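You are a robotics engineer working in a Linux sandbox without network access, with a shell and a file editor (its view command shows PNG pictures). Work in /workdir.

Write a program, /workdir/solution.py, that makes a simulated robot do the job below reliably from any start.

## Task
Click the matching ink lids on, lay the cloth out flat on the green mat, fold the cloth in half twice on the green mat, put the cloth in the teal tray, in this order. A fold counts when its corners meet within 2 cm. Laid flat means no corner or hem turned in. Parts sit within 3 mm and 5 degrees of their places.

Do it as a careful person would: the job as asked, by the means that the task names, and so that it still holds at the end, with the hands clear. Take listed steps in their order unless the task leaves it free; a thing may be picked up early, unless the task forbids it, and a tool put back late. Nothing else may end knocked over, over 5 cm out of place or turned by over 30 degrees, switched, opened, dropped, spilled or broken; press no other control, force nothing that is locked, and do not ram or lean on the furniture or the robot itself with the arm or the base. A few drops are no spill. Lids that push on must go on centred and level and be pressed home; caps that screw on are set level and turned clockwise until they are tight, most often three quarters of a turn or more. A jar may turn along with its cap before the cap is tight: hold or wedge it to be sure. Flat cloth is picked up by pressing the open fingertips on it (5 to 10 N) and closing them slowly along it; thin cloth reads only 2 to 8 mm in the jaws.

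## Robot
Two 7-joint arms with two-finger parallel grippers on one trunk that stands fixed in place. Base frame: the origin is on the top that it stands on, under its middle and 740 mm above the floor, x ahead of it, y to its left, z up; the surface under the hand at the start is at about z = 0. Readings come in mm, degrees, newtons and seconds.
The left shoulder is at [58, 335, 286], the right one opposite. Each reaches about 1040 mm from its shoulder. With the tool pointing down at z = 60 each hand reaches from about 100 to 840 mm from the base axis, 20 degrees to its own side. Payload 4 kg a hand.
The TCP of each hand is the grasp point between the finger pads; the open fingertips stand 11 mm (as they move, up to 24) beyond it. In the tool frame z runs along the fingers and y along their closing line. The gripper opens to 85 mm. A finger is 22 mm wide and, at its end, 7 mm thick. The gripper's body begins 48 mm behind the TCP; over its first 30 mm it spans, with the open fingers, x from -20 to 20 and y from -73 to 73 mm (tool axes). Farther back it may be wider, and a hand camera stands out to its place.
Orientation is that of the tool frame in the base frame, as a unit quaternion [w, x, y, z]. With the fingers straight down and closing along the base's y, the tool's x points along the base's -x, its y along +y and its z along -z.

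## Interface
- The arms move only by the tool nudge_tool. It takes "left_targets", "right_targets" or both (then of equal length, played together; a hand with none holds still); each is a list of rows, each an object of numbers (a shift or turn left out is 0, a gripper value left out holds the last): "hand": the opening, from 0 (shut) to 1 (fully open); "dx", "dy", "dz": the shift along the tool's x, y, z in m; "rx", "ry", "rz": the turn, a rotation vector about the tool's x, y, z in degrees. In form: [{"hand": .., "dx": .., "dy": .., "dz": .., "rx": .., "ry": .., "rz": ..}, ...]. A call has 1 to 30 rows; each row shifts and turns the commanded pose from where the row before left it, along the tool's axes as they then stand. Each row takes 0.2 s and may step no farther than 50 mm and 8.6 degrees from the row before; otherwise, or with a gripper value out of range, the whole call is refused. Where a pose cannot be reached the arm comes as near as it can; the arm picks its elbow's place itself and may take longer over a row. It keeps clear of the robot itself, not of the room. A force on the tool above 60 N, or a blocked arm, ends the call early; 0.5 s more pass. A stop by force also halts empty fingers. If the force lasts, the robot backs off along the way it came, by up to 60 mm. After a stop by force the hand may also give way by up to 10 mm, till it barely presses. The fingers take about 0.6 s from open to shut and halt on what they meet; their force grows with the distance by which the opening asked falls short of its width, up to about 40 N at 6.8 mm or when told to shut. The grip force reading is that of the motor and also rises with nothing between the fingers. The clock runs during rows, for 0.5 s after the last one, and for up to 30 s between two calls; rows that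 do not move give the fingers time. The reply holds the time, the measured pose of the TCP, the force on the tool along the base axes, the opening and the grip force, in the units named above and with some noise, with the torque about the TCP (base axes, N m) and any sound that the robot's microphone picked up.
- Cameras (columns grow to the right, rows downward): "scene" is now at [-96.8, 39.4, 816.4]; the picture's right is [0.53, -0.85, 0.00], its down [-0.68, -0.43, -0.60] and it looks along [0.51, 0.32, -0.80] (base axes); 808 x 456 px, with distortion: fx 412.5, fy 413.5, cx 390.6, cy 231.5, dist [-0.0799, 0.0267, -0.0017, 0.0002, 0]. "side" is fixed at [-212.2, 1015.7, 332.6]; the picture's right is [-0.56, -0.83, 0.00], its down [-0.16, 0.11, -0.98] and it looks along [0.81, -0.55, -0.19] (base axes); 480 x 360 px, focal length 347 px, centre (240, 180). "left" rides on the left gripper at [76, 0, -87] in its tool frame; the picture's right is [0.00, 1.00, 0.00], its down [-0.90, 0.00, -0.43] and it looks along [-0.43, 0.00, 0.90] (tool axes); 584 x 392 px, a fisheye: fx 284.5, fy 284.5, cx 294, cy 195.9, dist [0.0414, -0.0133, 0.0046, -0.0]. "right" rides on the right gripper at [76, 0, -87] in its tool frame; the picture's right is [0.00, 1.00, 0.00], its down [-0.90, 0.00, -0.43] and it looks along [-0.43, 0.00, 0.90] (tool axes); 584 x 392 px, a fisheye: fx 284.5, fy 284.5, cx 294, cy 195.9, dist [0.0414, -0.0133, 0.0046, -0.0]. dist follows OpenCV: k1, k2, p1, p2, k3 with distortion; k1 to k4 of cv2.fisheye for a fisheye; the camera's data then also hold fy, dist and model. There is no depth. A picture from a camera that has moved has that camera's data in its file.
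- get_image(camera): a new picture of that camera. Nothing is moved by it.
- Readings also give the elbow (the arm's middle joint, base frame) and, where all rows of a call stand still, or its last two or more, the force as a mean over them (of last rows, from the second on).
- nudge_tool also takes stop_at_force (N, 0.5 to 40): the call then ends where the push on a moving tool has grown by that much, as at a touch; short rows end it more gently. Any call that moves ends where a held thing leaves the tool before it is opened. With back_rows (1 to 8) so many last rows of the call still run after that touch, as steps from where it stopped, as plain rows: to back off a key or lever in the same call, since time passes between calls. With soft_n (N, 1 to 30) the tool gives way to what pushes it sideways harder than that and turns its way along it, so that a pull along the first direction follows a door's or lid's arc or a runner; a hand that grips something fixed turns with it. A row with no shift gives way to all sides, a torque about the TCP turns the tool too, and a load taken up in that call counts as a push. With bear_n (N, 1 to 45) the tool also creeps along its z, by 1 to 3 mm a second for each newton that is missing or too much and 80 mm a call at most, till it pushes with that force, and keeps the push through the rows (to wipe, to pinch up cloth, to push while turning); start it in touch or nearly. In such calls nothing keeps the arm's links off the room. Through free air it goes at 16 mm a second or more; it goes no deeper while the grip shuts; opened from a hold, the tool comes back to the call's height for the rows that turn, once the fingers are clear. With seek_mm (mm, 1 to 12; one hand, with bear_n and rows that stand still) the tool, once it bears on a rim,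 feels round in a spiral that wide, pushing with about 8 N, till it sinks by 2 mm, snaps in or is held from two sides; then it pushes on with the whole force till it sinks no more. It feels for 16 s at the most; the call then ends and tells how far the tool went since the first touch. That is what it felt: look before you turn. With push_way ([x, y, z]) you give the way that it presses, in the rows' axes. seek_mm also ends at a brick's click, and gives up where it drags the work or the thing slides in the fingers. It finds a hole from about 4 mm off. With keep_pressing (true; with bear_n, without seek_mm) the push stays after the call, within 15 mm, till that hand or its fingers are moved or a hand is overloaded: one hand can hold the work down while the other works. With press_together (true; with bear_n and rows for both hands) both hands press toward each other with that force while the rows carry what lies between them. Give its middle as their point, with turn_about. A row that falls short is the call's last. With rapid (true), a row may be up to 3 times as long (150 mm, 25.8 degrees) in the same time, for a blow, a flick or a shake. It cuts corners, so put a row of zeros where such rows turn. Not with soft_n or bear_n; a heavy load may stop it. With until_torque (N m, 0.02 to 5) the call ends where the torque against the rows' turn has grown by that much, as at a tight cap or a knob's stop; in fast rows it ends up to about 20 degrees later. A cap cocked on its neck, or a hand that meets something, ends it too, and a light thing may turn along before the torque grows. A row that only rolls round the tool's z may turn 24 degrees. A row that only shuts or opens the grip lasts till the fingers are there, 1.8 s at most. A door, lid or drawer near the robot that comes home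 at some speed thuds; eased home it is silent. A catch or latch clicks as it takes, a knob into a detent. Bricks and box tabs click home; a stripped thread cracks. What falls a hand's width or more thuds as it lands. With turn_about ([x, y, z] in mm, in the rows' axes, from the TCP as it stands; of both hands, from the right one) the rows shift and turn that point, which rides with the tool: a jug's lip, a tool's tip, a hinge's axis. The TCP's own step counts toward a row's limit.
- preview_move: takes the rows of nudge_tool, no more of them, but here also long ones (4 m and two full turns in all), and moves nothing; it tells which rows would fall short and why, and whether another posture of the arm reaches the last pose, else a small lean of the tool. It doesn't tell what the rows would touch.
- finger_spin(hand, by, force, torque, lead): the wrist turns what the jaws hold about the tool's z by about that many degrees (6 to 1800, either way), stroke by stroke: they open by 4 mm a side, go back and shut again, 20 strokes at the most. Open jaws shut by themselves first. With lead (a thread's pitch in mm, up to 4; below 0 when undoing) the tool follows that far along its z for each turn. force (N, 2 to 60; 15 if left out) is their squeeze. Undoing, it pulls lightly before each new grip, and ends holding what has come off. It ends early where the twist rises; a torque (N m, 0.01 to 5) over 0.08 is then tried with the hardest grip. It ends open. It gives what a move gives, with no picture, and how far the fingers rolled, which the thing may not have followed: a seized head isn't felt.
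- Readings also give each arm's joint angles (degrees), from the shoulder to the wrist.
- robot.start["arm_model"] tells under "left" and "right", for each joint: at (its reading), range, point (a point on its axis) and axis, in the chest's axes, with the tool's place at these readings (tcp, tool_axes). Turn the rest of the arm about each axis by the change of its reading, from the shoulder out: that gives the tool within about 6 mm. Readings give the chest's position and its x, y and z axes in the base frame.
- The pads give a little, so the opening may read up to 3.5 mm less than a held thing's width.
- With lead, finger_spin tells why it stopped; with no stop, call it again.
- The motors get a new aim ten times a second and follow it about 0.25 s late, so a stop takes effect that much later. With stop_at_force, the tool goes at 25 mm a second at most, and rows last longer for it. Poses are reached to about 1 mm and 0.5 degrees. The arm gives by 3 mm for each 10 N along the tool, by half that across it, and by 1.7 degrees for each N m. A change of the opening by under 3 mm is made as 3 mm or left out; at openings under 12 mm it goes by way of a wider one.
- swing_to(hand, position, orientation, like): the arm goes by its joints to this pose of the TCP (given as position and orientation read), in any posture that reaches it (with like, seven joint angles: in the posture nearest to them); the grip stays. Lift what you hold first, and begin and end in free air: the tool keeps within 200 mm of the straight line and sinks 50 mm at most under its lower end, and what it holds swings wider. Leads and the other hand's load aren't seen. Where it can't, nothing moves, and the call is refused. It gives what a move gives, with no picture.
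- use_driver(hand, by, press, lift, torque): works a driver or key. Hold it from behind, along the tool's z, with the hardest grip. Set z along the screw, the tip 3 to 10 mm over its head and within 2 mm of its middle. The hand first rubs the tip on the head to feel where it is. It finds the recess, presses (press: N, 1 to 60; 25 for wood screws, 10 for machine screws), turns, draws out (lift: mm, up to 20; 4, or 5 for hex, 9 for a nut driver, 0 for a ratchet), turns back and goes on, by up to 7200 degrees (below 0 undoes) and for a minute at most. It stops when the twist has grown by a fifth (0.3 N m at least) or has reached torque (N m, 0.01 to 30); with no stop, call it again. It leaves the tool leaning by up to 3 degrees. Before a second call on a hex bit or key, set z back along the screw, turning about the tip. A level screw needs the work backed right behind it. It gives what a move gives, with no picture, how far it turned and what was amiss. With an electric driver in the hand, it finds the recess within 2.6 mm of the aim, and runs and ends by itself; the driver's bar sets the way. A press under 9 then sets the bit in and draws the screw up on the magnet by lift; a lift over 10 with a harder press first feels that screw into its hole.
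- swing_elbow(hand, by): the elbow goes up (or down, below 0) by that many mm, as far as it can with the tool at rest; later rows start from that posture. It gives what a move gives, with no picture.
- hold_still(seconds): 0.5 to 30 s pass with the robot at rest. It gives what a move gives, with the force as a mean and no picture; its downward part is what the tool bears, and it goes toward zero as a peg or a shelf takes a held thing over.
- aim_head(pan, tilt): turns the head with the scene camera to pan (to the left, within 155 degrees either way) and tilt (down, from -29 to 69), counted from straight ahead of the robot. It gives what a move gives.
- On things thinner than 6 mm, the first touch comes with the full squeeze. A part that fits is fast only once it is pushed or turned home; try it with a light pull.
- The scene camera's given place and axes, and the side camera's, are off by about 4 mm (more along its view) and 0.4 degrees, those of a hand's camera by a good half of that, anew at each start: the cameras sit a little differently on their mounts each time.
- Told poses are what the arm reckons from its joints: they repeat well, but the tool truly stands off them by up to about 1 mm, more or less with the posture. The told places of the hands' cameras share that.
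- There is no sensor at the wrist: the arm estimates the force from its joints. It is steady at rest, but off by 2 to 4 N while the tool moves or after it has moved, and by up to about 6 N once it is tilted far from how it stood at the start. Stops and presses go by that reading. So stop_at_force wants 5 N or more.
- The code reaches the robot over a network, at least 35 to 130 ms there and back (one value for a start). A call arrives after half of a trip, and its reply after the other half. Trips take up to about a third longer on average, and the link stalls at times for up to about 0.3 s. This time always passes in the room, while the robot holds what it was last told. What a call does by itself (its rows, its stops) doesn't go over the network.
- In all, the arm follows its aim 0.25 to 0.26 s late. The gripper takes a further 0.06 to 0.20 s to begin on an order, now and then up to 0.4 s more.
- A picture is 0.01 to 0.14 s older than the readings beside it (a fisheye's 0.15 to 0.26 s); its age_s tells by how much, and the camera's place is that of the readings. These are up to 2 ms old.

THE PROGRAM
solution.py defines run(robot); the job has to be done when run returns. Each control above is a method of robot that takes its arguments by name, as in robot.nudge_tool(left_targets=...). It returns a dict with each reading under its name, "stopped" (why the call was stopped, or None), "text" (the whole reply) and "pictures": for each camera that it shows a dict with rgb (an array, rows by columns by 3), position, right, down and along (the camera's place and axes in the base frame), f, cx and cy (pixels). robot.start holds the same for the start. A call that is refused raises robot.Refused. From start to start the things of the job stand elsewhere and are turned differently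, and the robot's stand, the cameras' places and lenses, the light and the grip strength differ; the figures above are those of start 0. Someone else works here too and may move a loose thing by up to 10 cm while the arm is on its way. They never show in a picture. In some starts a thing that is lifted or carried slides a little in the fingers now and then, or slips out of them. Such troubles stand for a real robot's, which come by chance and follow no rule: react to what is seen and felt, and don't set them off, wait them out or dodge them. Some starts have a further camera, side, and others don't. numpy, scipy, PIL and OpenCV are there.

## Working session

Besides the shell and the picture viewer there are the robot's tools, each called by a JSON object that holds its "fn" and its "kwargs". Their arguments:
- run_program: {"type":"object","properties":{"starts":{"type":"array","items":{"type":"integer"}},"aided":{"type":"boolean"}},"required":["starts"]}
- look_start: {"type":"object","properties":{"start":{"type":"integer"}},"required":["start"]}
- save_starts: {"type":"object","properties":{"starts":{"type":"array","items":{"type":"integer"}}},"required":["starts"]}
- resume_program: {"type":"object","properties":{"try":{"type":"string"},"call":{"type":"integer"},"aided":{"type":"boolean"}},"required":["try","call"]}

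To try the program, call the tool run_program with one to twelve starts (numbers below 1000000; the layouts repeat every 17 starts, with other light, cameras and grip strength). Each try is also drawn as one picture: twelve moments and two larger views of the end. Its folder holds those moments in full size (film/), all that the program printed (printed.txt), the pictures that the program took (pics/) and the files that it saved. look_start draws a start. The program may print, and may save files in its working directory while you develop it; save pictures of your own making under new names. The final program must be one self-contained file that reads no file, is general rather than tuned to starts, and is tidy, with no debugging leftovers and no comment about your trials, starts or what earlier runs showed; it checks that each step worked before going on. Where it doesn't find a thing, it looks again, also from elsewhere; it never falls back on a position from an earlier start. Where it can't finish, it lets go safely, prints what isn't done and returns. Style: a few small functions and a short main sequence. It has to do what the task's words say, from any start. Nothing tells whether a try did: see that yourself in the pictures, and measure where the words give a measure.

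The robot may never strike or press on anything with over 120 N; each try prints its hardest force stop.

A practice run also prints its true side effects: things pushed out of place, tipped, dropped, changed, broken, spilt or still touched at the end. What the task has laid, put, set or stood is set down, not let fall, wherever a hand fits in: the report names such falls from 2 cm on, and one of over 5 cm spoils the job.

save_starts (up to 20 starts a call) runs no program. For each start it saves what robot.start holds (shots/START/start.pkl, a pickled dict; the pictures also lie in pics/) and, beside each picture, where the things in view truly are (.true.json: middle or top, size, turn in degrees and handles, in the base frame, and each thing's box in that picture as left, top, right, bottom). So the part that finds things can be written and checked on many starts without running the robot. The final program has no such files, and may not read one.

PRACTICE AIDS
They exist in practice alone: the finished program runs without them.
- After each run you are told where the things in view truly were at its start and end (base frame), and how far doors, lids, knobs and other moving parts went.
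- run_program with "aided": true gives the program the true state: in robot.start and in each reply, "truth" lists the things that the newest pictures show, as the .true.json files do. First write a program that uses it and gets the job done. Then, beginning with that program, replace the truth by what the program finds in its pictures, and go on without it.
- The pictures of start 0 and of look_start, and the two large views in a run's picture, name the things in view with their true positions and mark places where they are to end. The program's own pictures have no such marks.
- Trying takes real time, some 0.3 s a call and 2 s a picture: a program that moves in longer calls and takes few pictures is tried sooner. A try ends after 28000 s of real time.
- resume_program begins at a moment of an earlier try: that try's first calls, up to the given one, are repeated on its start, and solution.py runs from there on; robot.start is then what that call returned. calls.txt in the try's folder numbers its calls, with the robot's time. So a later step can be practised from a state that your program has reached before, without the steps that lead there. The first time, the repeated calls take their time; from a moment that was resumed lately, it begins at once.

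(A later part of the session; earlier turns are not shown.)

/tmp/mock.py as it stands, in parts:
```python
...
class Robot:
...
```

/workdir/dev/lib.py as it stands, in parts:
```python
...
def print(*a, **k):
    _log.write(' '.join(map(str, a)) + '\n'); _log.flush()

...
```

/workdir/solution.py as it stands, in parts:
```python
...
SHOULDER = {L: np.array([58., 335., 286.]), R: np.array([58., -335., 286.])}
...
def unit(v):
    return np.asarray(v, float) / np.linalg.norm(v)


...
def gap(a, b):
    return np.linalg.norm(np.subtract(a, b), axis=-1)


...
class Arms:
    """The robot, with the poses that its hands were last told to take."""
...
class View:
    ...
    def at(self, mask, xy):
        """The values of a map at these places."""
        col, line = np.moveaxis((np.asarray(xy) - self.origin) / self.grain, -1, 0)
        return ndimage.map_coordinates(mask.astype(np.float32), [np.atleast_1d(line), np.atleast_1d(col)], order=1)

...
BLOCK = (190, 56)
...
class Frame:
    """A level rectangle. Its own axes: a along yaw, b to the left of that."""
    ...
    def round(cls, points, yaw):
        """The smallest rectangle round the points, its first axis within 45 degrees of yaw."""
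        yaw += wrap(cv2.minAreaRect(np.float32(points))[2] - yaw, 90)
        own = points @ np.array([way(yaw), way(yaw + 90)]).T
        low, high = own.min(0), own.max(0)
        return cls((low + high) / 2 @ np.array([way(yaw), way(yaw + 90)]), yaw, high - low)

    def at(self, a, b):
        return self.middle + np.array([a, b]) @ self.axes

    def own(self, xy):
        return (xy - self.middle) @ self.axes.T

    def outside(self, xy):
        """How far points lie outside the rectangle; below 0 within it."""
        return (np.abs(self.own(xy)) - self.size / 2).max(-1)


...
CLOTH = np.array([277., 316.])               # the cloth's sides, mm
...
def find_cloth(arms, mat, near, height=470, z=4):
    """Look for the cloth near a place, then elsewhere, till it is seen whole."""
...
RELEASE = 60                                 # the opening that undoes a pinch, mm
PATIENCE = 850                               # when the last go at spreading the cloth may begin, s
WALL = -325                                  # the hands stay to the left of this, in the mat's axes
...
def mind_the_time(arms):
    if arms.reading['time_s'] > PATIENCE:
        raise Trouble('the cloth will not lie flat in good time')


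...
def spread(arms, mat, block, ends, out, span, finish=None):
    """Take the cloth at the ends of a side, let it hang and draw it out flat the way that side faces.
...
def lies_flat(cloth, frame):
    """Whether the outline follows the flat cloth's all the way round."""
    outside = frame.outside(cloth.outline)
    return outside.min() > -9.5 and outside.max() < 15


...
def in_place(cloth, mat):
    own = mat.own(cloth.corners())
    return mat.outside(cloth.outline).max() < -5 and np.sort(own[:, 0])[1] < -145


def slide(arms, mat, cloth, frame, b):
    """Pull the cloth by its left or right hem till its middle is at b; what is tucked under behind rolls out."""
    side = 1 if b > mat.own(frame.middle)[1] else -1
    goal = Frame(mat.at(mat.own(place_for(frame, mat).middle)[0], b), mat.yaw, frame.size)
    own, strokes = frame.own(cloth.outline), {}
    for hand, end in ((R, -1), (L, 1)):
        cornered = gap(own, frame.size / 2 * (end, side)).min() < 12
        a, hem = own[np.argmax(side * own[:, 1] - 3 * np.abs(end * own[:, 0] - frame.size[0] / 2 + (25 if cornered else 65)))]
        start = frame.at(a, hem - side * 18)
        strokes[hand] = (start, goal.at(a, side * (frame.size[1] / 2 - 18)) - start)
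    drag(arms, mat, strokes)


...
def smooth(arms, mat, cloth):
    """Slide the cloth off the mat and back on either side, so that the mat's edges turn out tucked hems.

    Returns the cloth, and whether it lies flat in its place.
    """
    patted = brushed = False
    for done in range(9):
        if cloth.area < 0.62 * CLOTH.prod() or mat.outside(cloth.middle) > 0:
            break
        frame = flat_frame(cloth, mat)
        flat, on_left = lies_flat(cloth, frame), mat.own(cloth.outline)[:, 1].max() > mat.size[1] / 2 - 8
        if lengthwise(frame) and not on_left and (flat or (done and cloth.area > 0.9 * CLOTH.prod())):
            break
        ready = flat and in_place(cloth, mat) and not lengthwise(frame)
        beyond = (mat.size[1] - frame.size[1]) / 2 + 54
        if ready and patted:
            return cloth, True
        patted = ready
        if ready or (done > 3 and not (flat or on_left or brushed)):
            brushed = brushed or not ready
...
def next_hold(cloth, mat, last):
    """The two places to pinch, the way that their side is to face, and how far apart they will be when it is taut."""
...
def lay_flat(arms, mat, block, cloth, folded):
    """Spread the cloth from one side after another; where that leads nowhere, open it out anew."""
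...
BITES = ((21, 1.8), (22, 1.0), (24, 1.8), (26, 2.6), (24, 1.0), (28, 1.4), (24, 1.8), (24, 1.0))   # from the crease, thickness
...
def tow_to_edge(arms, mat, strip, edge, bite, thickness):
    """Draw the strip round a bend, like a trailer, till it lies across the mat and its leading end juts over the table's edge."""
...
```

```bash
cd /workdir; sed -n 1060,1424p fin/solution.py
```

```text
            for corner in rectangle(frame.middle, frame.yaw, *frame.size):
                if ready or gap(cloth.outline, corner).min() > 12:
                    brush(arms, corner, unit(frame.middle - corner), 32 if ready else 65)
        elif flat or on_left:
            slide(arms, mat, cloth, frame, mat.own(place_for(frame, mat).middle)[1])
        elif done < 6:
            slide(arms, mat, cloth, frame, beyond if mat.own(frame.middle)[1] < -30 else -beyond)
        else:
            break
        cloth = find_cloth(arms, mat, mat.middle)
    return cloth, False


def way_to_mend(cloth, mat):
    """The ways that the side to take faces now and afterwards, for a flaw that no slide mends; else None.

    A cloth that lies lengthwise, or has its near or far hem turned in, asks for a quarter turn;
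    a corner that is tucked under, for turning the cloth over.
    """
    frame = flat_frame(cloth, mat)
    short = lambda place: gap(cloth.outline, frame.at(*frame.size / 2 * place)).min()
    corner = max(product((-1, 1), repeat=2), key=short)
    if lengthwise(frame) or max(short((-1, 0)), short((1, 0))) > 18:
        return (-1, 0), (0, 1)
    if max(short((0, -1)), short((0, 1))) < 10 and short(corner) > 14:
        return (0, -corner[1]), (0, corner[1])


def next_hold(cloth, mat, last):
    """The two places to pinch, the way that their side is to face, and how far apart they will be when it is taut."""
    if cloth.area < 0.42 * CLOTH.prod():
        side = cloth.horns()
        return [cloth.within(end, 22) for end in side], facing(cloth, mat, side), 250
    side = best_side(cloth, mat, last)
    out = facing(cloth, mat, side)
    mend = cloth.area > 0.7 * CLOTH.prod() and mat.outside(cloth.middle) < 0 and way_to_mend(cloth, mat)
    if mend:
        corners = cloth.corners()
        side = max((corners[[i - 1, i]] for i in range(4)), key=lambda ends: mat.own(ends).sum(0) @ mend[0])
        out = np.array(mend[1])
    along = unit(side[1] - side[0])
    ends = side + 18 * way(heading(along) + 90) + [18 * along, -18 * along]
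    return ends, out, CLOTH[int(gap(*side) > 290 or out[0] != 0)] - 45


def lay_flat(arms, mat, block, cloth, folded):
    """Spread the cloth from one side after another; where that leads nowhere, open it out anew."""
    cloth, flat = smooth(arms, mat, cloth)
    for done in range(5):
        if flat:
            return cloth
        hold = next_hold(cloth, mat, np.zeros(2))
        if done or (folded and cloth.area < 0.62 * CLOTH.prod()):
            cloth, hold = open_out(arms, mat, block, cloth)
        for _ in range(4):
            mind_the_time(arms)
            ends, out, span = hold
            if gap(ends, SHOULDER[R][:2]).min() > 950 or gap(*ends) < 90:
                break
            near = mat.at(-10, 50 * out[1]) if out[1] else mat.at(-390, -170)
            near = near if spread(arms, mat, block, *hold) else cloth.middle
            cloth, flat = smooth(arms, mat, find_cloth(arms, mat, near))
            if flat:
                return cloth
            hold = next_hold(cloth, mat, out)
    raise Trouble('the cloth does not lie flat')


# ---------------------------------------------------------------- folding

JUT = 20.5                                   # how far the strip's end is to jut over the table's edge, mm
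HOLD = 64                                    # how far from the strip's hems that end is taken, mm
BITES = ((21, 1.8), (22, 1.0), (24, 1.8), (26, 2.6), (24, 1.0), (28, 1.4), (24, 1.8), (24, 1.0))   # from the crease, thickness


def fold_first(arms, mat, cloth):
    """Lift the cloth by its midline, so that its halves hang together, and lay it down with the crease on the left."""
    flat = Frame.round(cloth.outline, mat.yaw)
    corners = cloth.corners()
    near, far = corners[np.argsort(flat.own(corners)[:, 0])].reshape(2, 2, 2).mean(1) - 1.5 * mat.axes[1]
    grips = [Grip(R, near + 24 * way(flat.yaw), flat.yaw, 38, 38), Grip(L, far - 14 * way(flat.yaw), flat.yaw, 10, 38)]
    drop = flat.size[1] / 2 - 27
    crease = drop + 32 - mat.size[1] / 2
    at = lambda b, z, lean=0, opening=0: {g.hand: held(g.hand, mat.at(mat.own(g.xy)[0], crease + b), z, mat.yaw, g.tilt, lean, opening) for g in grips}
    if not (pinch(arms, grips) and arms.move({g.hand: g.at(22) for g in grips}, step=15) and holds_cloth(arms, grips)):
        return unpinch(arms, grips)
    arms.insist({g.hand: g.at(drop + 35) for g in grips}, at(-280, drop + 25), step=30)
    arms.insist(at(-150, drop - 18, 10), at(-75, 60, 25), at(-25, 18, 35), at(0, 8, 35), step=18)
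    arms.insist(at(0, 8, 35, 18))
    arms.insist(at(18, 30, 35, 18), at(18, 120, 10, 18), step=15)


def on_crease(xy, z, bar, opening=0):
    """The goal for the left hand at a crease that runs along bar, with the cloth to its right."""
    return {L: held(L, xy, z, bar, 0, 15, opening)}


def take_crease(arms, xy, bar, thickness):
    """Rest one fingertip on the cloth at xy and push the crease up against it with the other, which slides on the mat."""
    lean = lambda opening: int(min(60 * thickness / (opening + 7), 18))
    at = lambda z, opening: {L: held(L, xy + opening / 2 * way(bar + 90), z, bar, 0, lean(opening), opening)}
    arms.move(at(110, 46), at(40, 46))
    if not arms.halted(at(14, 46), step=5, stop_at_force=14):
        arms.move(at(-2, 46), step=7)
        arms.insist(*(at(-2, opening) for opening in range(41, 10, -5)), at(2, 0))
    arms.squeeze(L)
    return 1 < arms.opening(L) < 4 + 1.2 * thickness


def leave_crease(arms):
    here = arms.aim[L]
    arms.insist({L: (here + [0, 0, 2, 0, 0, 0], 20)})
    arms.insist({L: here + np.r_[11 * way(here[3] + 90), 25, 0, 0, 0]}, {L: here + np.r_[8 * way(here[3] + 90), 90, 0, 0, 0]}, step=15)


def tow_to_edge(arms, mat, strip, edge, bite, thickness):
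    """Draw the strip round a bend, like a trailer, till it lies across the mat and its leading end juts over the table's edge."""
    nose = max(20, mat.own(strip.at(strip.size[0] / 2, -strip.size[1] / 2))[1] - edge + 14)
    hitch, goal = strip.at(strip.size[0] / 2 - nose, bite - strip.size[1] / 2), edge + JUT - nose
    arm, ahead = gap(hitch, strip.middle), heading(hitch - strip.middle)
    length, turn = arm + strip.size @ strip.size / 12 / arm, mat.yaw + 86 - strip.yaw
    turn += 4 * (turn > -30)
    place = lambda t, radius: hitch + length * (way(ahead + t) - way(ahead)) + radius * (way(ahead + t + 90) - way(ahead + 90))
    radius = min(range(0, 400, 4), key=lambda radius: abs(mat.own(place(turn, radius))[1] - edge)) if turn < -30 else 0
    a, b = mat.own(place(turn, radius))
    if take_crease(arms, hitch, strip.yaw - 180, thickness):
        bend = [on_crease(place(t, radius), 10, strip.yaw + t - 180) for t in np.linspace(0, turn, 13 if radius else 3)]
        arms.move(*bend, on_crease(mat.at(a + 0.45 * (goal - b), goal), 10, strip.yaw + turn - 180), step=25)
    leave_crease(arms)


def edgewise(xy, z, bar, splay, lean, opening):
    """The goal for the left hand with the middle of its fingertips at xy, z, leant so far to the left of bar."""
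    for tilt in range(splay, 50):
        yaw, pitch, roll = (Rotation.from_rotvec(np.r_[way(bar), 0] * -lean, degrees=True) * attitude(bar, tilt)).as_euler('ZYX', degrees=True)
        p = pose(xy, z, yaw, -pitch, wrap(roll - 180))
        if np.linalg.norm(wrist(L, p)) <= REACH[1]:
            break
    return {L: (p, opening)}


def feel_edge(arms, mat):
    """How far to the left of the mat's middle the table ends, felt from the side till two touches agree."""
    at = lambda b, z=6, lean=85: edgewise(mat.at(0, b), z, mat.yaw, 15, lean, 38)
    side, felt = mat.size[1] / 2, [np.inf]
    arms.move(at(side + 90, 150, 40), at(side + 90, 45, 75))
    if not arms.halted(at(side + 90), step=8, stop_at_force=12):
        for step in (5, 2, 2, 2, 2):
            arms.move(at(side), step=step, stop_at_force=7)
            felt.append(mat.own(arms.tip(L)[:2])[1])
            arms.move(at(felt[-1] + 9))
            if abs(felt[-1] - felt[-2]) < 3:
                break
    arms.move(at(side + 70, 60, 70), at(side + 60, 160, 30))
    if len(felt) < 2 or abs(felt[-1] - felt[-2]) >= 3:
        raise Trouble('the edge of the table cannot be felt')
    return felt[-1]


class End:
    """The end of the strip that juts over the table's edge, and the place on it that the left hand takes."""

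    def __init__(self, mat, strip, edge):
        self.out, self.bar, self.length = way(strip.yaw), strip.yaw - 90, strip.size[0]
        self.hem = strip.at(self.length / 2, strip.size[1] / 2 - HOLD)
        self.jut = mat.own(self.hem)[1] - edge
        self.depth = min(self.jut - 3.5, 23)

    def at(self, depth, z=0, opening=0, lean=85):
        return edgewise(self.hem - depth * self.out, z, self.bar, 28, lean, opening)

    def resting(self, depth, opening):
        """The goal that has the end lying level on the lower finger."""
        return self.at(depth, opening / 2 + 1, opening)


def take_end(arms, end):
    """Lift the drooping end level and close on its faces; true if both layers are held."""
    under, low = end.jut - 3.5, -5 - max(end.jut - 24, 0)
    arms.move(end.at(-28, 150, 38, 40), end.at(-28, 35, 38, 70))
    arms.move(end.at(-24, low, 38, 70), end.at(under - 6, low, 38, 70), end.at(under - 2, low + 3, 38), end.at(under, low + 5, 38), step=15)
    arms.move(end.at(under * 0.7, 10, 38), end.resting(under * 0.6, 38), end.resting(end.depth, 38), step=5)
    arms.insist(*(end.resting(end.depth, opening) for opening in (30, 22, 14, 0)))
    arms.squeeze(L)
    if 1.5 < arms.opening(L) < 5.5:
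        return True
    arms.insist(end.resting(end.depth, 30))
    arms.insist(end.resting(-28, 30), end.at(-28, 150, 38, 40), step=20)
    return False


def fold_second(arms, end):
    """Turn the end that the left hand holds over like a page, and press the corners down."""
    reach = end.length - 2 * end.depth - 2

    def page(t):
        height = 17 * t + 0.37 * end.length * np.sin(np.pi * t)
        return end.at(end.depth + reach * (1 - np.cos(np.pi * t)) / 2, height, 0, np.interp(t, (0, 0.9), (85, -45)))

    if arms.halted(*map(page, np.linspace(0, 1, 13)[1:]), step=18):
        return let_go(arms, [L], 18)
    leave = lambda back, z, lean=-45: end.at(end.depth + reach + back, z, 20, lean)
    arms.insist(leave(0, 22))
    arms.insist(leave(36, 26), leave(42, 120, -30), step=15)
    pat(arms, end.hem - (end.length - 8) * end.out + (HOLD - 11) * way(end.bar + 180), end.bar)


def pat(arms, xy, yaw):
    """Stroke the loose corners outwards where they stand up, and press them down on one another."""
    at = lambda inward, z: {L: (over(L, xy + inward * way(yaw + 45), z, yaw), 0)}
    arms.move(at(30, 90), at(30, 40))
    arms.move(at(0, 13), at(0, 4), step=8)
    arms.insist(at(0, 90))


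def is_rectangle(cloth, size, tolerance):
    """Whether the outline has four straight sides of these lengths."""
    corners = cloth.corners()
    sides = gap(corners, np.roll(corners, 1, 0))
    off = min((sides - np.tile(sizes, 2) for sizes in (size, size[::-1])), key=lambda d: np.abs(d).max())
    bent = max(abs(cv2.pointPolygonTest(np.float32(corners), tuple(map(float, xy)), True)) for xy in cloth.outline[::3])
    return max(np.abs(off).max(), bent + 4) < tolerance


def as_strip(cloth, mat, size):
    """The rectangle of the once folded cloth, with the crease on its right; its leading end may be out of sight."""
    seen = max((Frame.round(cloth.outline, mat.yaw + turn) for turn in (90, 180)), key=lambda frame: frame.size[0])
    jutting = mat.own(cloth.outline)[:, 1].max() > mat.size[1] / 2 + 12
    if abs(seen.size[1] - size[1]) > 16 or seen.size[0] < size[0] - (75 if jutting else 16):
        raise Misfold('the first fold has come undone')
    return Frame(seen.at((size[0] + 3 - seen.size[0]) / 2 * jutting, 0), seen.yaw, size)


def rucked(cloth, strip, mat, edge):
    """Whether the top layer has a ruck where the leading end was pinched."""
    a, b = np.moveaxis(strip.own(cloth.view.xy), 2, 0)
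    shading, lying = cloth.shading(), mat.own(cloth.view.xy)[..., 1] < edge - 9
    ahead, behind = (np.nanstd(shading[part & lying & (b < 0)]) for part in (a > strip.size[0] / 2 - 100, a < 0))
    return ahead > max(0.011, 1.6 * behind)


def corners_meet(cloth, strip):
    """Whether the packet is square, and the flap neither juts beyond the corners that lay still nor falls short of them."""
    inward = lambda xy: strip.size / 2 + strip.own(xy) * (1, -1)
    outline, places, shading = inward(cloth.outline), inward(cloth.view.xy), cloth.shading()
    beyond = np.maximum(-outline[np.linalg.norm(outline, axis=1) < 40].min(0, initial=40), 0)
    lines = [np.nanmax(shading[(places.min(2) > 13) & (places < far).all(2)], initial=0) for far in (70, strip.size / (2, 1) - 30)]
    return is_rectangle(cloth, strip.size / (2, 1), 22) and np.linalg.norm(beyond) < 12 and lines[0] < 0.06 and lines[1] < 0.18


def fold_twice(arms, mat, edge, cloth):
    """Fold the flat cloth to a strip, bring its end over the table's edge and fold it again; returns the packet."""
    size, strokes = CLOTH / (1, 2), 0
    fold_first(arms, mat, cloth)
    cloth = find_cloth(arms, mat, mat.at(-30, -80), 400, 6)
    if not is_rectangle(cloth, size, 20):
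        raise Misfold('the first fold is crooked')
    for bite, thickness in BITES:
        strip = as_strip(cloth, mat, size)
        end = End(mat, strip, edge)
        if rucked(cloth, strip, mat, edge):
            strokes += 1
            if strokes > 2:
                raise Misfold('the first fold is rucked')
            drag(arms, mat, {L: (strip.at(*size / 2 - (50, 55)), (4, 13) @ strip.axes)})
        elif end.jut < 17 or abs(strip.yaw - mat.yaw - 90) > 8:
            tow_to_edge(arms, mat, strip, edge, bite, thickness)
        elif take_end(arms, end):
            fold_second(arms, end)
            cloth = find_cloth(arms, mat, strip.at(-size[0] / 4, 0), 330, 8)
            if not corners_meet(cloth, strip):
                raise Misfold('the corners of the second fold do not meet')
            return Frame.round(cloth.outline, mat.yaw)
        cloth = find_cloth(arms, mat, mat.at(-10, 60), 400, 6)
    raise Misfold('the end of the once folded cloth cannot be taken')


# ---------------------------------------------------------------- into the tray

def way_into_tray(tray, hitch, ahead, packet):
    """The stages that draw the packet over the rim in a curve that leaves it square in the tray."""
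    goal, final = tray.at(*(packet.size[::-1] / 2 - (21, 35)) * (1, -1)), tray.yaw - 56
    scale = gap(hitch, goal)
    knots = [hitch, hitch + 0.39 * scale * way(ahead), goal - 0.9 * scale * way(final), goal]
    stages, axle = [], hitch - 131 * way(ahead)
    for t in np.linspace(0, 1, 25):
        xy = np.array([(1 - t) ** 3, 3 * t * (1 - t) ** 2, 3 * t * t * (1 - t), t ** 3]) @ knots
        axle = xy - 131 * unit(xy - axle)
        z = min(np.interp(tray.outside(xy), (30, 110), (48, 18)), 16 + 0.4 * gap(xy, goal))
        stages.append(leaning(xy, z, heading(xy - axle) - 90))
    return stages


def tow(arms, stages):
    """Draw the cloth through the stages, going on after a stop if the push has passed and the cloth is still held."""
    for _ in range(6):
        if not arms.halted(*stages, step=18) or arms.opening(L) < 1 or np.linalg.norm(arms.reading[L + '_force']) > 12:
            return
        nearest = np.argmin([gap(stage[L][:3], arms.aim[L][:3]) for stage in stages])
        stages = stages[min(nearest + 1, len(stages) - 1):]


def put_in_tray(arms, mat, packet):
    """Tow the packet into the tray by the corner where its creases meet, since all its layers are tied there."""
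    for bite in (32, 32, 38, 27, 35):
        tray = find_green(arms, 'tray', mat.at(300, 0), 26, (170, 270))
        cloth = find_cloth(arms, mat, packet.middle, 350, 8)
        expected = mat.yaw + np.interp(mat.own(cloth.middle)[0], (30, 300), (43, -35))
        tip = max(cloth.corners(), key=lambda xy: xy @ way(expected))
        ahead = heading(tip - cloth.middle)
        hitch = tip - bite * way(ahead)
        if take_crease(arms, hitch, ahead - 90, 5):
            tow(arms, way_into_tray(tray, hitch, ahead, packet))
        leave_crease(arms)
        cloth = find_cloth(arms, mat, arms.tip(L)[:2] - 70 * way(arms.aim[L][3] + 90), 380, 10)
        if (np.sort(Frame.round(cloth.outline, 0).size) - np.sort(packet.size)).max() > 22:
            raise Misfold('the folds came apart on the way to the tray')
        if tray.outside(cloth.outline).max() < 16:
            return
        packet = Frame(cloth.middle, packet.yaw, packet.size)
    raise Misfold('the folded cloth cannot be brought into the tray')


# ---------------------------------------------------------------- the job

def fold_and_stow(arms, mat, block):
    """Lay the cloth flat, fold it and put it in the tray; returns where the block of ink pads stands then."""
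    edge = feel_edge(arms, mat)
    cloth = find_cloth(arms, mat, mat.at(-300, -130), 430, 8)
    block = clear_mat(arms, mat, block, cloth)
    for done in range(6):
        cloth = lay_flat(arms, mat, block, cloth, done > 0)
        try:
            put_in_tray(arms, mat, fold_twice(arms, mat, edge, cloth))
            return block
        except Misfold as misfold:
            print(f'Laying the cloth out anew, as {misfold}.')
        cloth = find_cloth(arms, mat, mat.middle)
    raise Trouble('the folds keep going wrong')


def stand_back(arms):
    """Set down whatever a hand still holds, and raise both hands."""
    for hand in SHOULDER:
        arms.aim[hand] = arms.pose(hand)
        if arms.opening(hand) > 1 and arms.reading[hand + '_finger_force'] > 10:
            arms.go(hand, arms.aim[hand] - [0, 0, arms.tip(hand)[2] - 2, 0, 0, 0], step=10, stop_at_force=8)
        let_go(arms, [hand], 70)


def run(robot):
    arms = Arms(robot)
    undone = ['the lids are not all on', 'the cloth is not folded in the tray', 'the ink pads may be out of place']
    try:
        mat = find_green(arms, 'mat', way(45) * 850, 2, (300, 460))
        home = find_block(arms, put_lids_on(arms, mat).middle)
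        undone.pop(0)
        block = fold_and_stow(arms, mat, home)
        undone.pop(0)
        block = find_block(arms, block.middle)
        if gap(block.middle, home.middle) > 30:
            move_block(arms, block, home.middle)
    except (Trouble, robot.Refused) as trouble:
        stand_back(arms)
        print(f'Not done, as {trouble}:', '; '.join(undone))
```

```bash
cd /workdir; cp fin/solution.py fin/A_131.py
python3 - <<'E'
p='fin/solution.py'
s=open(p).read()
def rep(a,b):
    global s
    assert s.count(a)==1,a
    s=s.replace(a,b)
rep("""        flat, on_left = lies_flat(cloth, frame), mat.own(cloth.outline)[:, 1].max() > mat.size[1] / 2 - 8
""","""        left_hem = min(mat.own(cloth.outline)[:, 1].max(), mat.own(frame.middle)[1] + frame.size[1] / 2)
        flat, on_left = lies_flat(cloth, frame), left_hem > mat.size[1] / 2 - 8
""")
rep("""middle)[0], b), mat.yaw, frame.size)""","""middle)[0], b - 5 * (side < 0)), mat.yaw, frame.size)""")
rep("""mat.outside(cloth.outline).max() < -5 and""","""mat.outside(cloth.outline).max() < -3 and""")
rep("""        for _ in range(4):
            mind_the_time(arms)
            ends, out, span = hold
            if gap(ends, SHOULDER[R][:2]).min() > 950 or gap(*ends) < 90:
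                break
            near = mat.at(-10, 50 * out[1]) if out[1] else mat.at(-390, -170)
            near = near if spread(arms, mat, block, *hold) else cloth.middle
            cloth, flat = smooth(arms, mat, find_cloth(arms, mat, near))
            if flat:
                return cloth
            hold = next_hold(cloth, mat, out)
""","""        misses = 0
        for _ in range(4):
            mind_the_time(arms)
            ends, out, span = hold
            if gap(ends, SHOULDER[R][:2]).min() > 950 or gap(*ends) < 90:
                break
            ends = [end + 12 * misses * unit(cloth.middle - end) for end in ends]
            misses = 0 if spread(arms, mat, block, ends, out, span - 16 * misses) else misses + 1
            near = cloth.middle if misses else mat.at(-10, 50 * out[1]) if out[1] else mat.at(-390, -170)
            before = cloth.area
            cloth, flat = smooth(arms, mat, find_cloth(arms, mat, near))
            if flat:
                return cloth
            if not misses and cloth.area < min(1.08 * before, 0.6 * CLOTH.prod()):
                break
            hold = next_hold(cloth, mat, out)
""")
rep("""BITES = ((21, 1.8), (22, 1.0), (24, 1.8), (26, 2.6), (24, 1.0), (28, 1.4), (24, 1.8), (24, 1.0))   # from the crease, thickness
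""","""BITES = ((21, 20, 1.8), (22, 20, 1.0), (21, 30, 1.8), (19, 25, 2.6),         # pinches of the crease: how far from it and
         (22, 36, 1.0), (24, 28, 1.8), (21, 20, 1.4), (24, 36, 1.0))         # from the leading end, for what thickness
""")
rep("def tow_to_edge(arms, mat, strip, edge, bite, thickness):","def tow_to_edge(arms, mat, strip, edge, bite, nose, thickness):")
rep("    nose = max(20, mat.own","    nose = max(nose, mat.own")
rep("    for bite, thickness in BITES:","    for bite in BITES:")
rep("tow_to_edge(arms, mat, strip, edge, bite, thickness)\n","tow_to_edge(arms, mat, strip, edge, *bite)\n")
open(p,'w').write(s)
E
cat fin/pk.py; sed -n 109,230p fin/solution.py
```

```text
import sys
RUN=sys.argv[1]
exec(open("/workdir/fin/seq.py").read().split("if __name__")[0])
from multiprocessing import Pool
def one(d):
    mat=getmat(d); out=[]; P=[(n,p) for n,t,p in pics(d)]; tiles=[]
    for i,(n,p) in enumerate(P):
        if n>100 and abs(p['position'][2]-330)<6:
            n0,p0=P[i-1]; c0=getcloth(p0,mat,6); c=getcloth(p,mat,8)
            if not(c and c0): continue
            try: s=as_strip(c0,mat,CLOTH/(1,2))
            except Misfold: continue
            inward=lambda xy: s.size/2+s.own(xy)*(1,-1)
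            o=inward(c.outline); places=inward(c.view.xy); sh=c.shading()
            bey=np.maximum(-o[np.linalg.norm(o,axis=1)<40].min(0,initial=40),0)
            lines=[np.nanmax(sh[(places.min(2)>13)&(places<far).all(2)],initial=0) for far in (70,s.size/(2,1)-30)]
            e=End(mat,s,219); seen=Frame.round(c0.outline,s.yaw)
            out.append(f'{d[5:]} {n} yaw{s.yaw-mat.yaw:.1f} hem{mat.own(e.hem).round()} seen{seen.size.round()} bey{bey.round(1)} lines{np.round(lines,3)} rect{is_rectangle(c,s.size/(2,1),22)} size{Frame.round(c.outline,mat.yaw).size.round()} ok{corners_meet(c,s)}')
            tiles+=[tile(p0,s.middle,300,d[5:],330),tile(p,s.at(-69,0),300,str(n),220)]
    return out,tiles
with Pool(2) as pool: res=pool.map(one,sorted(glob.glob(f'runs/{RUN}_start*')))
print('\n'.join(l for o,t in res for l in o)); sheet([x for o,t in res for x in t],300,'/tmp/a.png')
class Arms:
    """The robot, with the poses that its hands were last told to take."""

    def __init__(self, robot):
        self.robot = robot
        self.reading = robot.start
        self.aim = {hand: self.pose(hand) for hand in SHOULDER}
        self.heard = ''

    def pose(self, hand):
        w, x, y, z = self.reading[hand + '_orientation']
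        yaw, pitch, roll = Rotation.from_quat([x, y, z, w]).as_euler('ZYX', degrees=True)
        return unwound(hand, np.array([*self.reading[hand + '_position'], yaw, -pitch, wrap(roll - 180)]))

    def tip(self, hand):
        p = self.pose(hand)
        return p[:3] + attitude(*p[3:]).apply([0, 0, FINGERTIP])

    def opening(self, hand):
        return self.reading[hand + '_grip_width']

    def squeeze(self, *hands):
        """Shut the fingers and wait till they have come to rest."""
        for _ in range(4):
            before = {hand: self.opening(hand) for hand in hands}
            self.nudge({hand: [{'hand': 0}] * 2 for hand in hands})
            if all(self.opening(hand) > before[hand] - 2 for hand in hands):
                return

    def look(self, camera):
        return self.robot.get_image(camera=camera)['pictures'][camera]

    def nudge(self, rows, **options):
        self.reading = self.robot.nudge_tool(**{hand + '_targets': rows[hand] for hand in rows}, **options)
        self.heard += ''.join(line for line in self.reading['text'].splitlines() if line.startswith('heard'))

    def move(self, *stages, step=45.0, **options):
        """Pass through the stages, each {hand: pose or (pose, opening)}; true if the hands arrived."""
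        rows = {hand: [] for hand in stages[0]}
        for stage in stages:
            goals = {hand: goal if isinstance(goal, tuple) else (goal, None) for hand, goal in stage.items()}
            for poses in self._path({hand: unwound(hand, p) for hand, (p, _) in goals.items()}, step):
                for hand, p in poses.items():
                    rows[hand].append(row(self.aim[hand], p, goals[hand][1]))
                    self.aim[hand] = p
        for first in range(0, len(rows[hand]), 30):
            self.nudge({hand: rows[hand][first:first + 30] for hand in rows}, **options)
            if self.reading['stopped']:
                break
        astray = [hand for hand in rows if self.reading['stopped'] or self._astray(hand)]
        for hand in rows:
            if hand in astray or (self.tip(hand)[2] > 28 and gap(self.pose(hand)[:3], self.aim[hand][:3]) > 1.5):
                self._resync(hand)
        return not astray

    def go(self, hand, *goals, **options):
        return self.move(*({hand: goal} for goal in goals), **options)

    def halted(self, *stages, **options):
        """Move; true if something stopped the move."""
        self.move(*stages, **options)
        return bool(self.reading['stopped'])

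    def insist(self, *stages, **options):
        """Move, and go on to the last stage if the move ended only because the cloth left a hand."""
        arrived = self.move(*stages, **options)
        for _ in range(2):
            if not arrived and 'left the tool' in (self.reading['stopped'] or ''):
                arrived = self.move(stages[-1], **options)
        return arrived

    def ease(self, hand):
        """Take the push off a hand that bears on something, leaving it where it is."""
        push = max(self.reading[hand + '_force'][2] - 3, 0)
        self._resync(hand)
        here = self.aim[hand]
        self.aim[hand] = here - [0, 0, 0.3 * push, 0, 0, 0]
        self.go(hand, here)
        self._resync(hand)

    def raise_elbows(self):
        """Bring back up an elbow that has swung out sideways, where it could meet the room."""
        for hand in SHOULDER:
            middle, top = elbow_circle(wrist(hand, self.pose(hand)))
            elbow = self.reading[hand + '_elbow'] - SHOULDER[hand] - middle
            if unit(elbow) @ unit(top) < 0.9:
                self.reading = self.robot.swing_elbow(hand=hand, by=float(max(top[2] - elbow[2], 10)))

    def unflip(self):
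        """Swing the left shoulder and wrist back if they have come to bend the other way, where joints soon meet their ends."""
        joints = self.reading['left_joint angles']
        if joints[0] > 90 or joints[5] < 0:
            self.go(L, pose((520, 660), 280, 35, 42))
            self.raise_elbows()
            with suppress(self.robot.Refused):
                self.reading = self.robot.swing_to(hand=L, position=self.reading['left_position'],
                                                   orientation=self.reading['left_orientation'], like=[-35, 10, 0, 110, 0, 20, 0])
                self.aim[L] = self.pose(L)

    def _resync(self, hand):
        """Take the measured place for the one last told; the angles, read less finely, only if they have changed."""
        now = self.pose(hand)
        turned = np.abs(now - self.aim[hand])[3:].max() > 1.3 or 'now the measured one' in self.reading['text']
        self.aim[hand] = now if turned else np.r_[now[:3], self.aim[hand][3:]]

    def _astray(self, hand):
        give = 3 + 1.5 * max(np.linalg.norm(self.reading[hand + '_force']) - 1, 0)
        return np.abs(self.pose(hand) - self.aim[hand]).max() > give

    def _path(self, goals, step):
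        """Evenly spaced poses from the present aims to the goals, none too far from the one before."""
        for count in range(1, 400):
            path = [{hand: kept_in_reach(hand, self.aim[hand] + (goal - self.aim[hand]) * t)
                     for hand, goal in goals.items()} for t in np.linspace(0, 1, count + 1)[1:]]
            moves = np.diff([[self.aim[hand] for hand in goals]] + [list(p.values()) for p in path], axis=0)
            if np.linalg.norm(moves[..., :3], axis=-1).max() <= step and np.linalg.norm(moves[..., 3:], axis=-1).max() <= 8:
                return path
        raise Trouble('no way to that pose')


# ---------------------------------------------------------------- seeing
```

```bash
cd /workdir; timeout 100 python3 fin/pk.py 131; cat /tmp/mock.py | head -80
```

```text
131_start73 196 yaw90.6 hem[  8. 239.] seen[238. 159.] bey[0.2 1.8] lines[0.02  0.028] rectTrue size[162. 139.] okTrue
131_start74 245 yaw93.1 hem[  5. 237.] seen[241. 158.] bey[2.3 0. ] lines[0.013 0.023] rectTrue size[162. 140.] okTrue
131_start76 219 yaw89.1 hem[ 14. 245.] seen[231. 160.] bey[1.2 2.7] lines[0.011 0.031] rectTrue size[164. 140.] okTrue
131_start77 203 yaw92.2 hem[  2. 237.] seen[241. 160.] bey[1.7 0. ] lines[0.016 0.029] rectTrue size[163. 142.] okTrue
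131_start78 258 yaw91.9 hem[ -7. 249.] seen[229. 162.] bey[3.9 1.5] lines[0.013 0.017] rectTrue size[161. 144.] okTrue
131_start80 220 yaw89.0 hem[ -3. 246.] seen[232. 161.] bey[38.5  8.4] lines[0.023 0.043] rectTrue size[167. 146.] okFalse
131_start81 299 yaw90.0 hem[  7. 242.] seen[234. 161.] bey[13.5  3.1] lines[0.055 0.055] rectFalse size[169. 148.] okFalse
131_start81 494 yaw89.0 hem[ -1. 254.] seen[223. 160.] bey[12.1  1.3] lines[0.002 0.031] rectTrue size[168. 143.] okFalse
131_start82 188 yaw90.0 hem[ 11. 243.] seen[234. 160.] bey[2.2 0. ] lines[0.014 0.028] rectTrue size[163. 141.] okTrue
131_start83 208 yaw88.9 hem[  8. 243.] seen[233. 160.] bey[0.8 0.9] lines[0.018 0.051] rectTrue size[163. 141.] okTrue
131_start84 242 yaw91.6 hem[  7. 238.] seen[239. 162.] bey[4.  5.1] lines[0.019 0.026] rectTrue size[165. 146.] okTrue
import pickle,glob,re,sys
exec(open('/workdir/fin/solution.py').read())
class Robot:
    class Refused(Exception): pass
    def __init__(s,d,after):
        s.files=[f for f in sorted(glob.glob(d+'/look*_left.pkl')) if int(f.split('look')[1][:3])>=after]
        s.start=dict(pickle.load(open(s.files[0],'rb'))[2]); s.r=s.start; s.k=0; s.stop=False
    def get_image(s,camera):
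        f=s.files.pop(0); print('  look',f[-16:]); return {'pictures':{camera:pickle.load(open(f,'rb'))[0]}}
    def swing_elbow(s,**k): return s.r
    def swing_to(s,**k): return s.r
    def nudge_tool(s,**k):
        r=dict(s.r); r['stopped']=None; r['text']=''
        for h in (L,R):
            rows=k.get(h+'_targets')
            if not rows: continue
            assert 1<=len(rows)<=30
            if sys._getframe(4).f_code.co_name=='tow' and s.k<2: s.k+=1; rows=rows[:5]; r['stopped']='force'; print('  stop')
            w,x,y,z=r[h+'_orientation']; Q=Rotation.from_quat([x,y,z,w]); p=np.array(r[h+'_position'],float)
            for q in rows:
                d=np.array([q.get(c,0) for c in ('dx','dy','dz')])*1000; t=np.array([q.get(c,0) for c in ('rx','ry','rz')])
                assert np.linalg.norm(d)<=50 and np.linalg.norm(t)<=8.6
                p=p+Q.apply(d); Q=Q*Rotation.from_rotvec(t,degrees=True)
                if 'hand' in q: r[h+'_grip_width']=max(q['hand']*85,3)
            x,y,z,w=Q.as_quat(); r[h+'_orientation']=[w,x,y,z]; r[h+'_position']=p.tolist(); r[h+'_force']=[0,0,0]
        s.r=r; return r
def getmat(d):
    for l in open(d+'/log.txt'):
        if l.startswith('   green'):
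            g=re.findall(r'\[.*?\]',l); sz=eval(g[1])
            if max(sz)>300: mat=Frame(eval(g[0]),float(l.split(']')[1].split()[0]),sz)
    return mat
d='/workdir/runs/130_start69'; mat=getmat(d); txt=open(d+'/log.txt').read()
n=int(re.findall(r'\[(\d+)\] picture left',txt[:txt.index('STAGE FLAT')])[-1])
edge=float(re.findall(r'NOTE touch (\S+)',txt)[-1])
arms=Arms(Robot(d,n)); cloth=find_cloth(arms,mat,mat.middle)
put_in_tray(arms,mat,fold_twice(arms,mat,edge,cloth)); print('ok',mat.own(arms.tip(L)[:2]))
d='/workdir/runs/130_start63'; mat=getmat(d)
arms=Arms(Robot(d,209)); cloth=find_cloth(arms,mat,mat.middle)
cloth,flat=smooth(arms,mat,cloth); hold=next_hold(cloth,mat,np.array([0,1])); print(flat,mat.own(np.array(hold[0])),hold[1:])
print(spread(arms,mat,Frame(mat.at(-320,80),45,BLOCK),*hold)); stand_back(arms)
```

```bash
cd /workdir; python3 - <<'E'
p='fin/solution.py'
s=open(p).read()
def rep(a,b):
    global s
    assert s.count(a)==1,a
    s=s.replace(a,b)
rep("PATIENCE = 850 ","PATIENCE = 950 ")
rep("""    for done in range(5):
        if flat:""","""    for done in range(8):
        if flat:""")
open(p,'w').write(s)
E
python3 -m py_compile fin/solution.py && cat >> /tmp/mock.py <<'E'
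arms=Arms(Robot(d,209)); cloth=find_cloth(arms,mat,mat.middle); arms.reading['time_s']=0
try: lay_flat(arms,mat,Frame(mat.at(-320,80),45,BLOCK),cloth,False); print('flat')
except (Trouble,IndexError) as e: print('end',repr(e))
import itertools
arms=Arms(Robot('/workdir/runs/130_start63',100)); arms.reading['time_s']=0
real=spread; flip=itertools.cycle([False,False,True])
def spread(*a,**k):
    r=real(*a,**k); print('spread',np.round(a[3]),a[4],a[5]); return next(flip)
try:
    cloth=find_cloth(arms,mat,mat.middle); lay_flat(arms,mat,Frame(mat.at(-320,80),45,BLOCK),cloth,False); print('flat')
except (Trouble,IndexError) as e: print('end',repr(e))
E
timeout 120 python3 /tmp/mock.py 2>&1 | grep -v "^  look" | tail -30; diff fin/A_131.py fin/solution.py; cp fin/solution.py solution.py
```

```text
  stop
  stop
ok [179.80634424  -7.52618708]
False [[-131.38340885   95.7023835 ]
 [-142.37143106 -131.38340885]] (array([0, 1]), np.float64(232.0))
True
end IndexError('pop from empty list')
spread [[504. 468.]
 [670. 303.]] [0 1] 232.0
spread [[515. 470.]
 [672. 313.]] [0 1] 216.0
spread [[685. 320.]
 [843. 483.]] [ 0. -1.] 239.0
spread [[446. -11.]
 [605. 270.]] [ 0 -1] 380
spread [[473. -93.]
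 [481. 115.]] [-1  0] 235.0
spread [[523. 270.]
 [367. 117.]] [0. 1.] 216.0
spread [[516. 473.]
 [669. 304.]] [0 1] 232.0
spread [[527. 479.]
 [669. 316.]] [0 1] 216.0
spread [[529. -69.]
 [732. 188.]] [ 0 -1] 380
spread [[551. -69.]
 [741. 180.]] [ 0 -1] 380
end IndexError('pop from empty list')
770c770
< PATIENCE = 850                               # when the last go at spreading the cloth may begin, s
---
> PATIENCE = 950                               # when the last go at spreading the cloth may begin, s
1017c1017
<     return mat.outside(cloth.outline).max() < -5 and np.sort(own[:, 0])[1] < -145
---
>     return mat.outside(cloth.outline).max() < -3 and np.sort(own[:, 0])[1] < -145
1023c1023
<     goal = Frame(mat.at(mat.own(place_for(frame, mat).middle)[0], b), mat.yaw, frame.size)
---
>     goal = Frame(mat.at(mat.own(place_for(frame, mat).middle)[0], b - 5 * (side < 0)), mat.yaw, frame.size)
1050c1050,1051
<         flat, on_left = lies_flat(cloth, frame), mat.own(cloth.outline)[:, 1].max() > mat.size[1] / 2 - 8
---
>         left_hem = min(mat.own(cloth.outline)[:, 1].max(), mat.own(frame.middle)[1] + frame.size[1] / 2)
>         flat, on_left = lies_flat(cloth, frame), left_hem > mat.size[1] / 2 - 8
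1108c1109
<     for done in range(5):
---
>     for done in range(8):
1113a1115
>         misses = 0
1119,1120c1121,1124
<             near = mat.at(-10, 50 * out[1]) if out[1] else mat.at(-390, -170)
<             near = near if spread(arms, mat, block, *hold) else cloth.middle
---
>             ends = [end + 12 * misses * unit(cloth.middle - end) for end in ends]
>             misses = 0 if spread(arms, mat, block, ends, out, span - 16 * misses) else misses + 1
>             near = cloth.middle if misses else mat.at(-10, 50 * out[1]) if out[1] else mat.at(-390, -170)
>             before = cloth.area
1123a1128,1129
>             if not misses and cloth.area < min(1.08 * before, 0.6 * CLOTH.prod()):
>                 break
1132c1138,1139
< BITES = ((21, 1.8), (22, 1.0), (24, 1.8), (26, 2.6), (24, 1.0), (28, 1.4), (24, 1.8), (24, 1.0))   # from the crease, thickness
---
> BITES = ((21, 20, 1.8), (22, 20, 1.0), (21, 30, 1.8), (19, 25, 2.6),         # pinches of the crease: how far from it and
>          (22, 36, 1.0), (24, 28, 1.8), (21, 20, 1.4), (24, 36, 1.0))         # from the leading end, for what thickness
1175c1182
< def tow_to_edge(arms, mat, strip, edge, bite, thickness):
---
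> def tow_to_edge(arms, mat, strip, edge, bite, nose, thickness):
1177c1184
<     nose = max(20, mat.own(strip.at(strip.size[0] / 2, -strip.size[1] / 2))[1] - edge + 14)
---
>     nose = max(nose, mat.own(strip.at(strip.size[0] / 2, -strip.size[1] / 2))[1] - edge + 14)
1317c1324
<     for bite, thickness in BITES:
---
>     for bite in BITES:
1326c1333
<             tow_to_edge(arms, mat, strip, edge, bite, thickness)
---
>             tow_to_edge(arms, mat, strip, edge, *bite)
```

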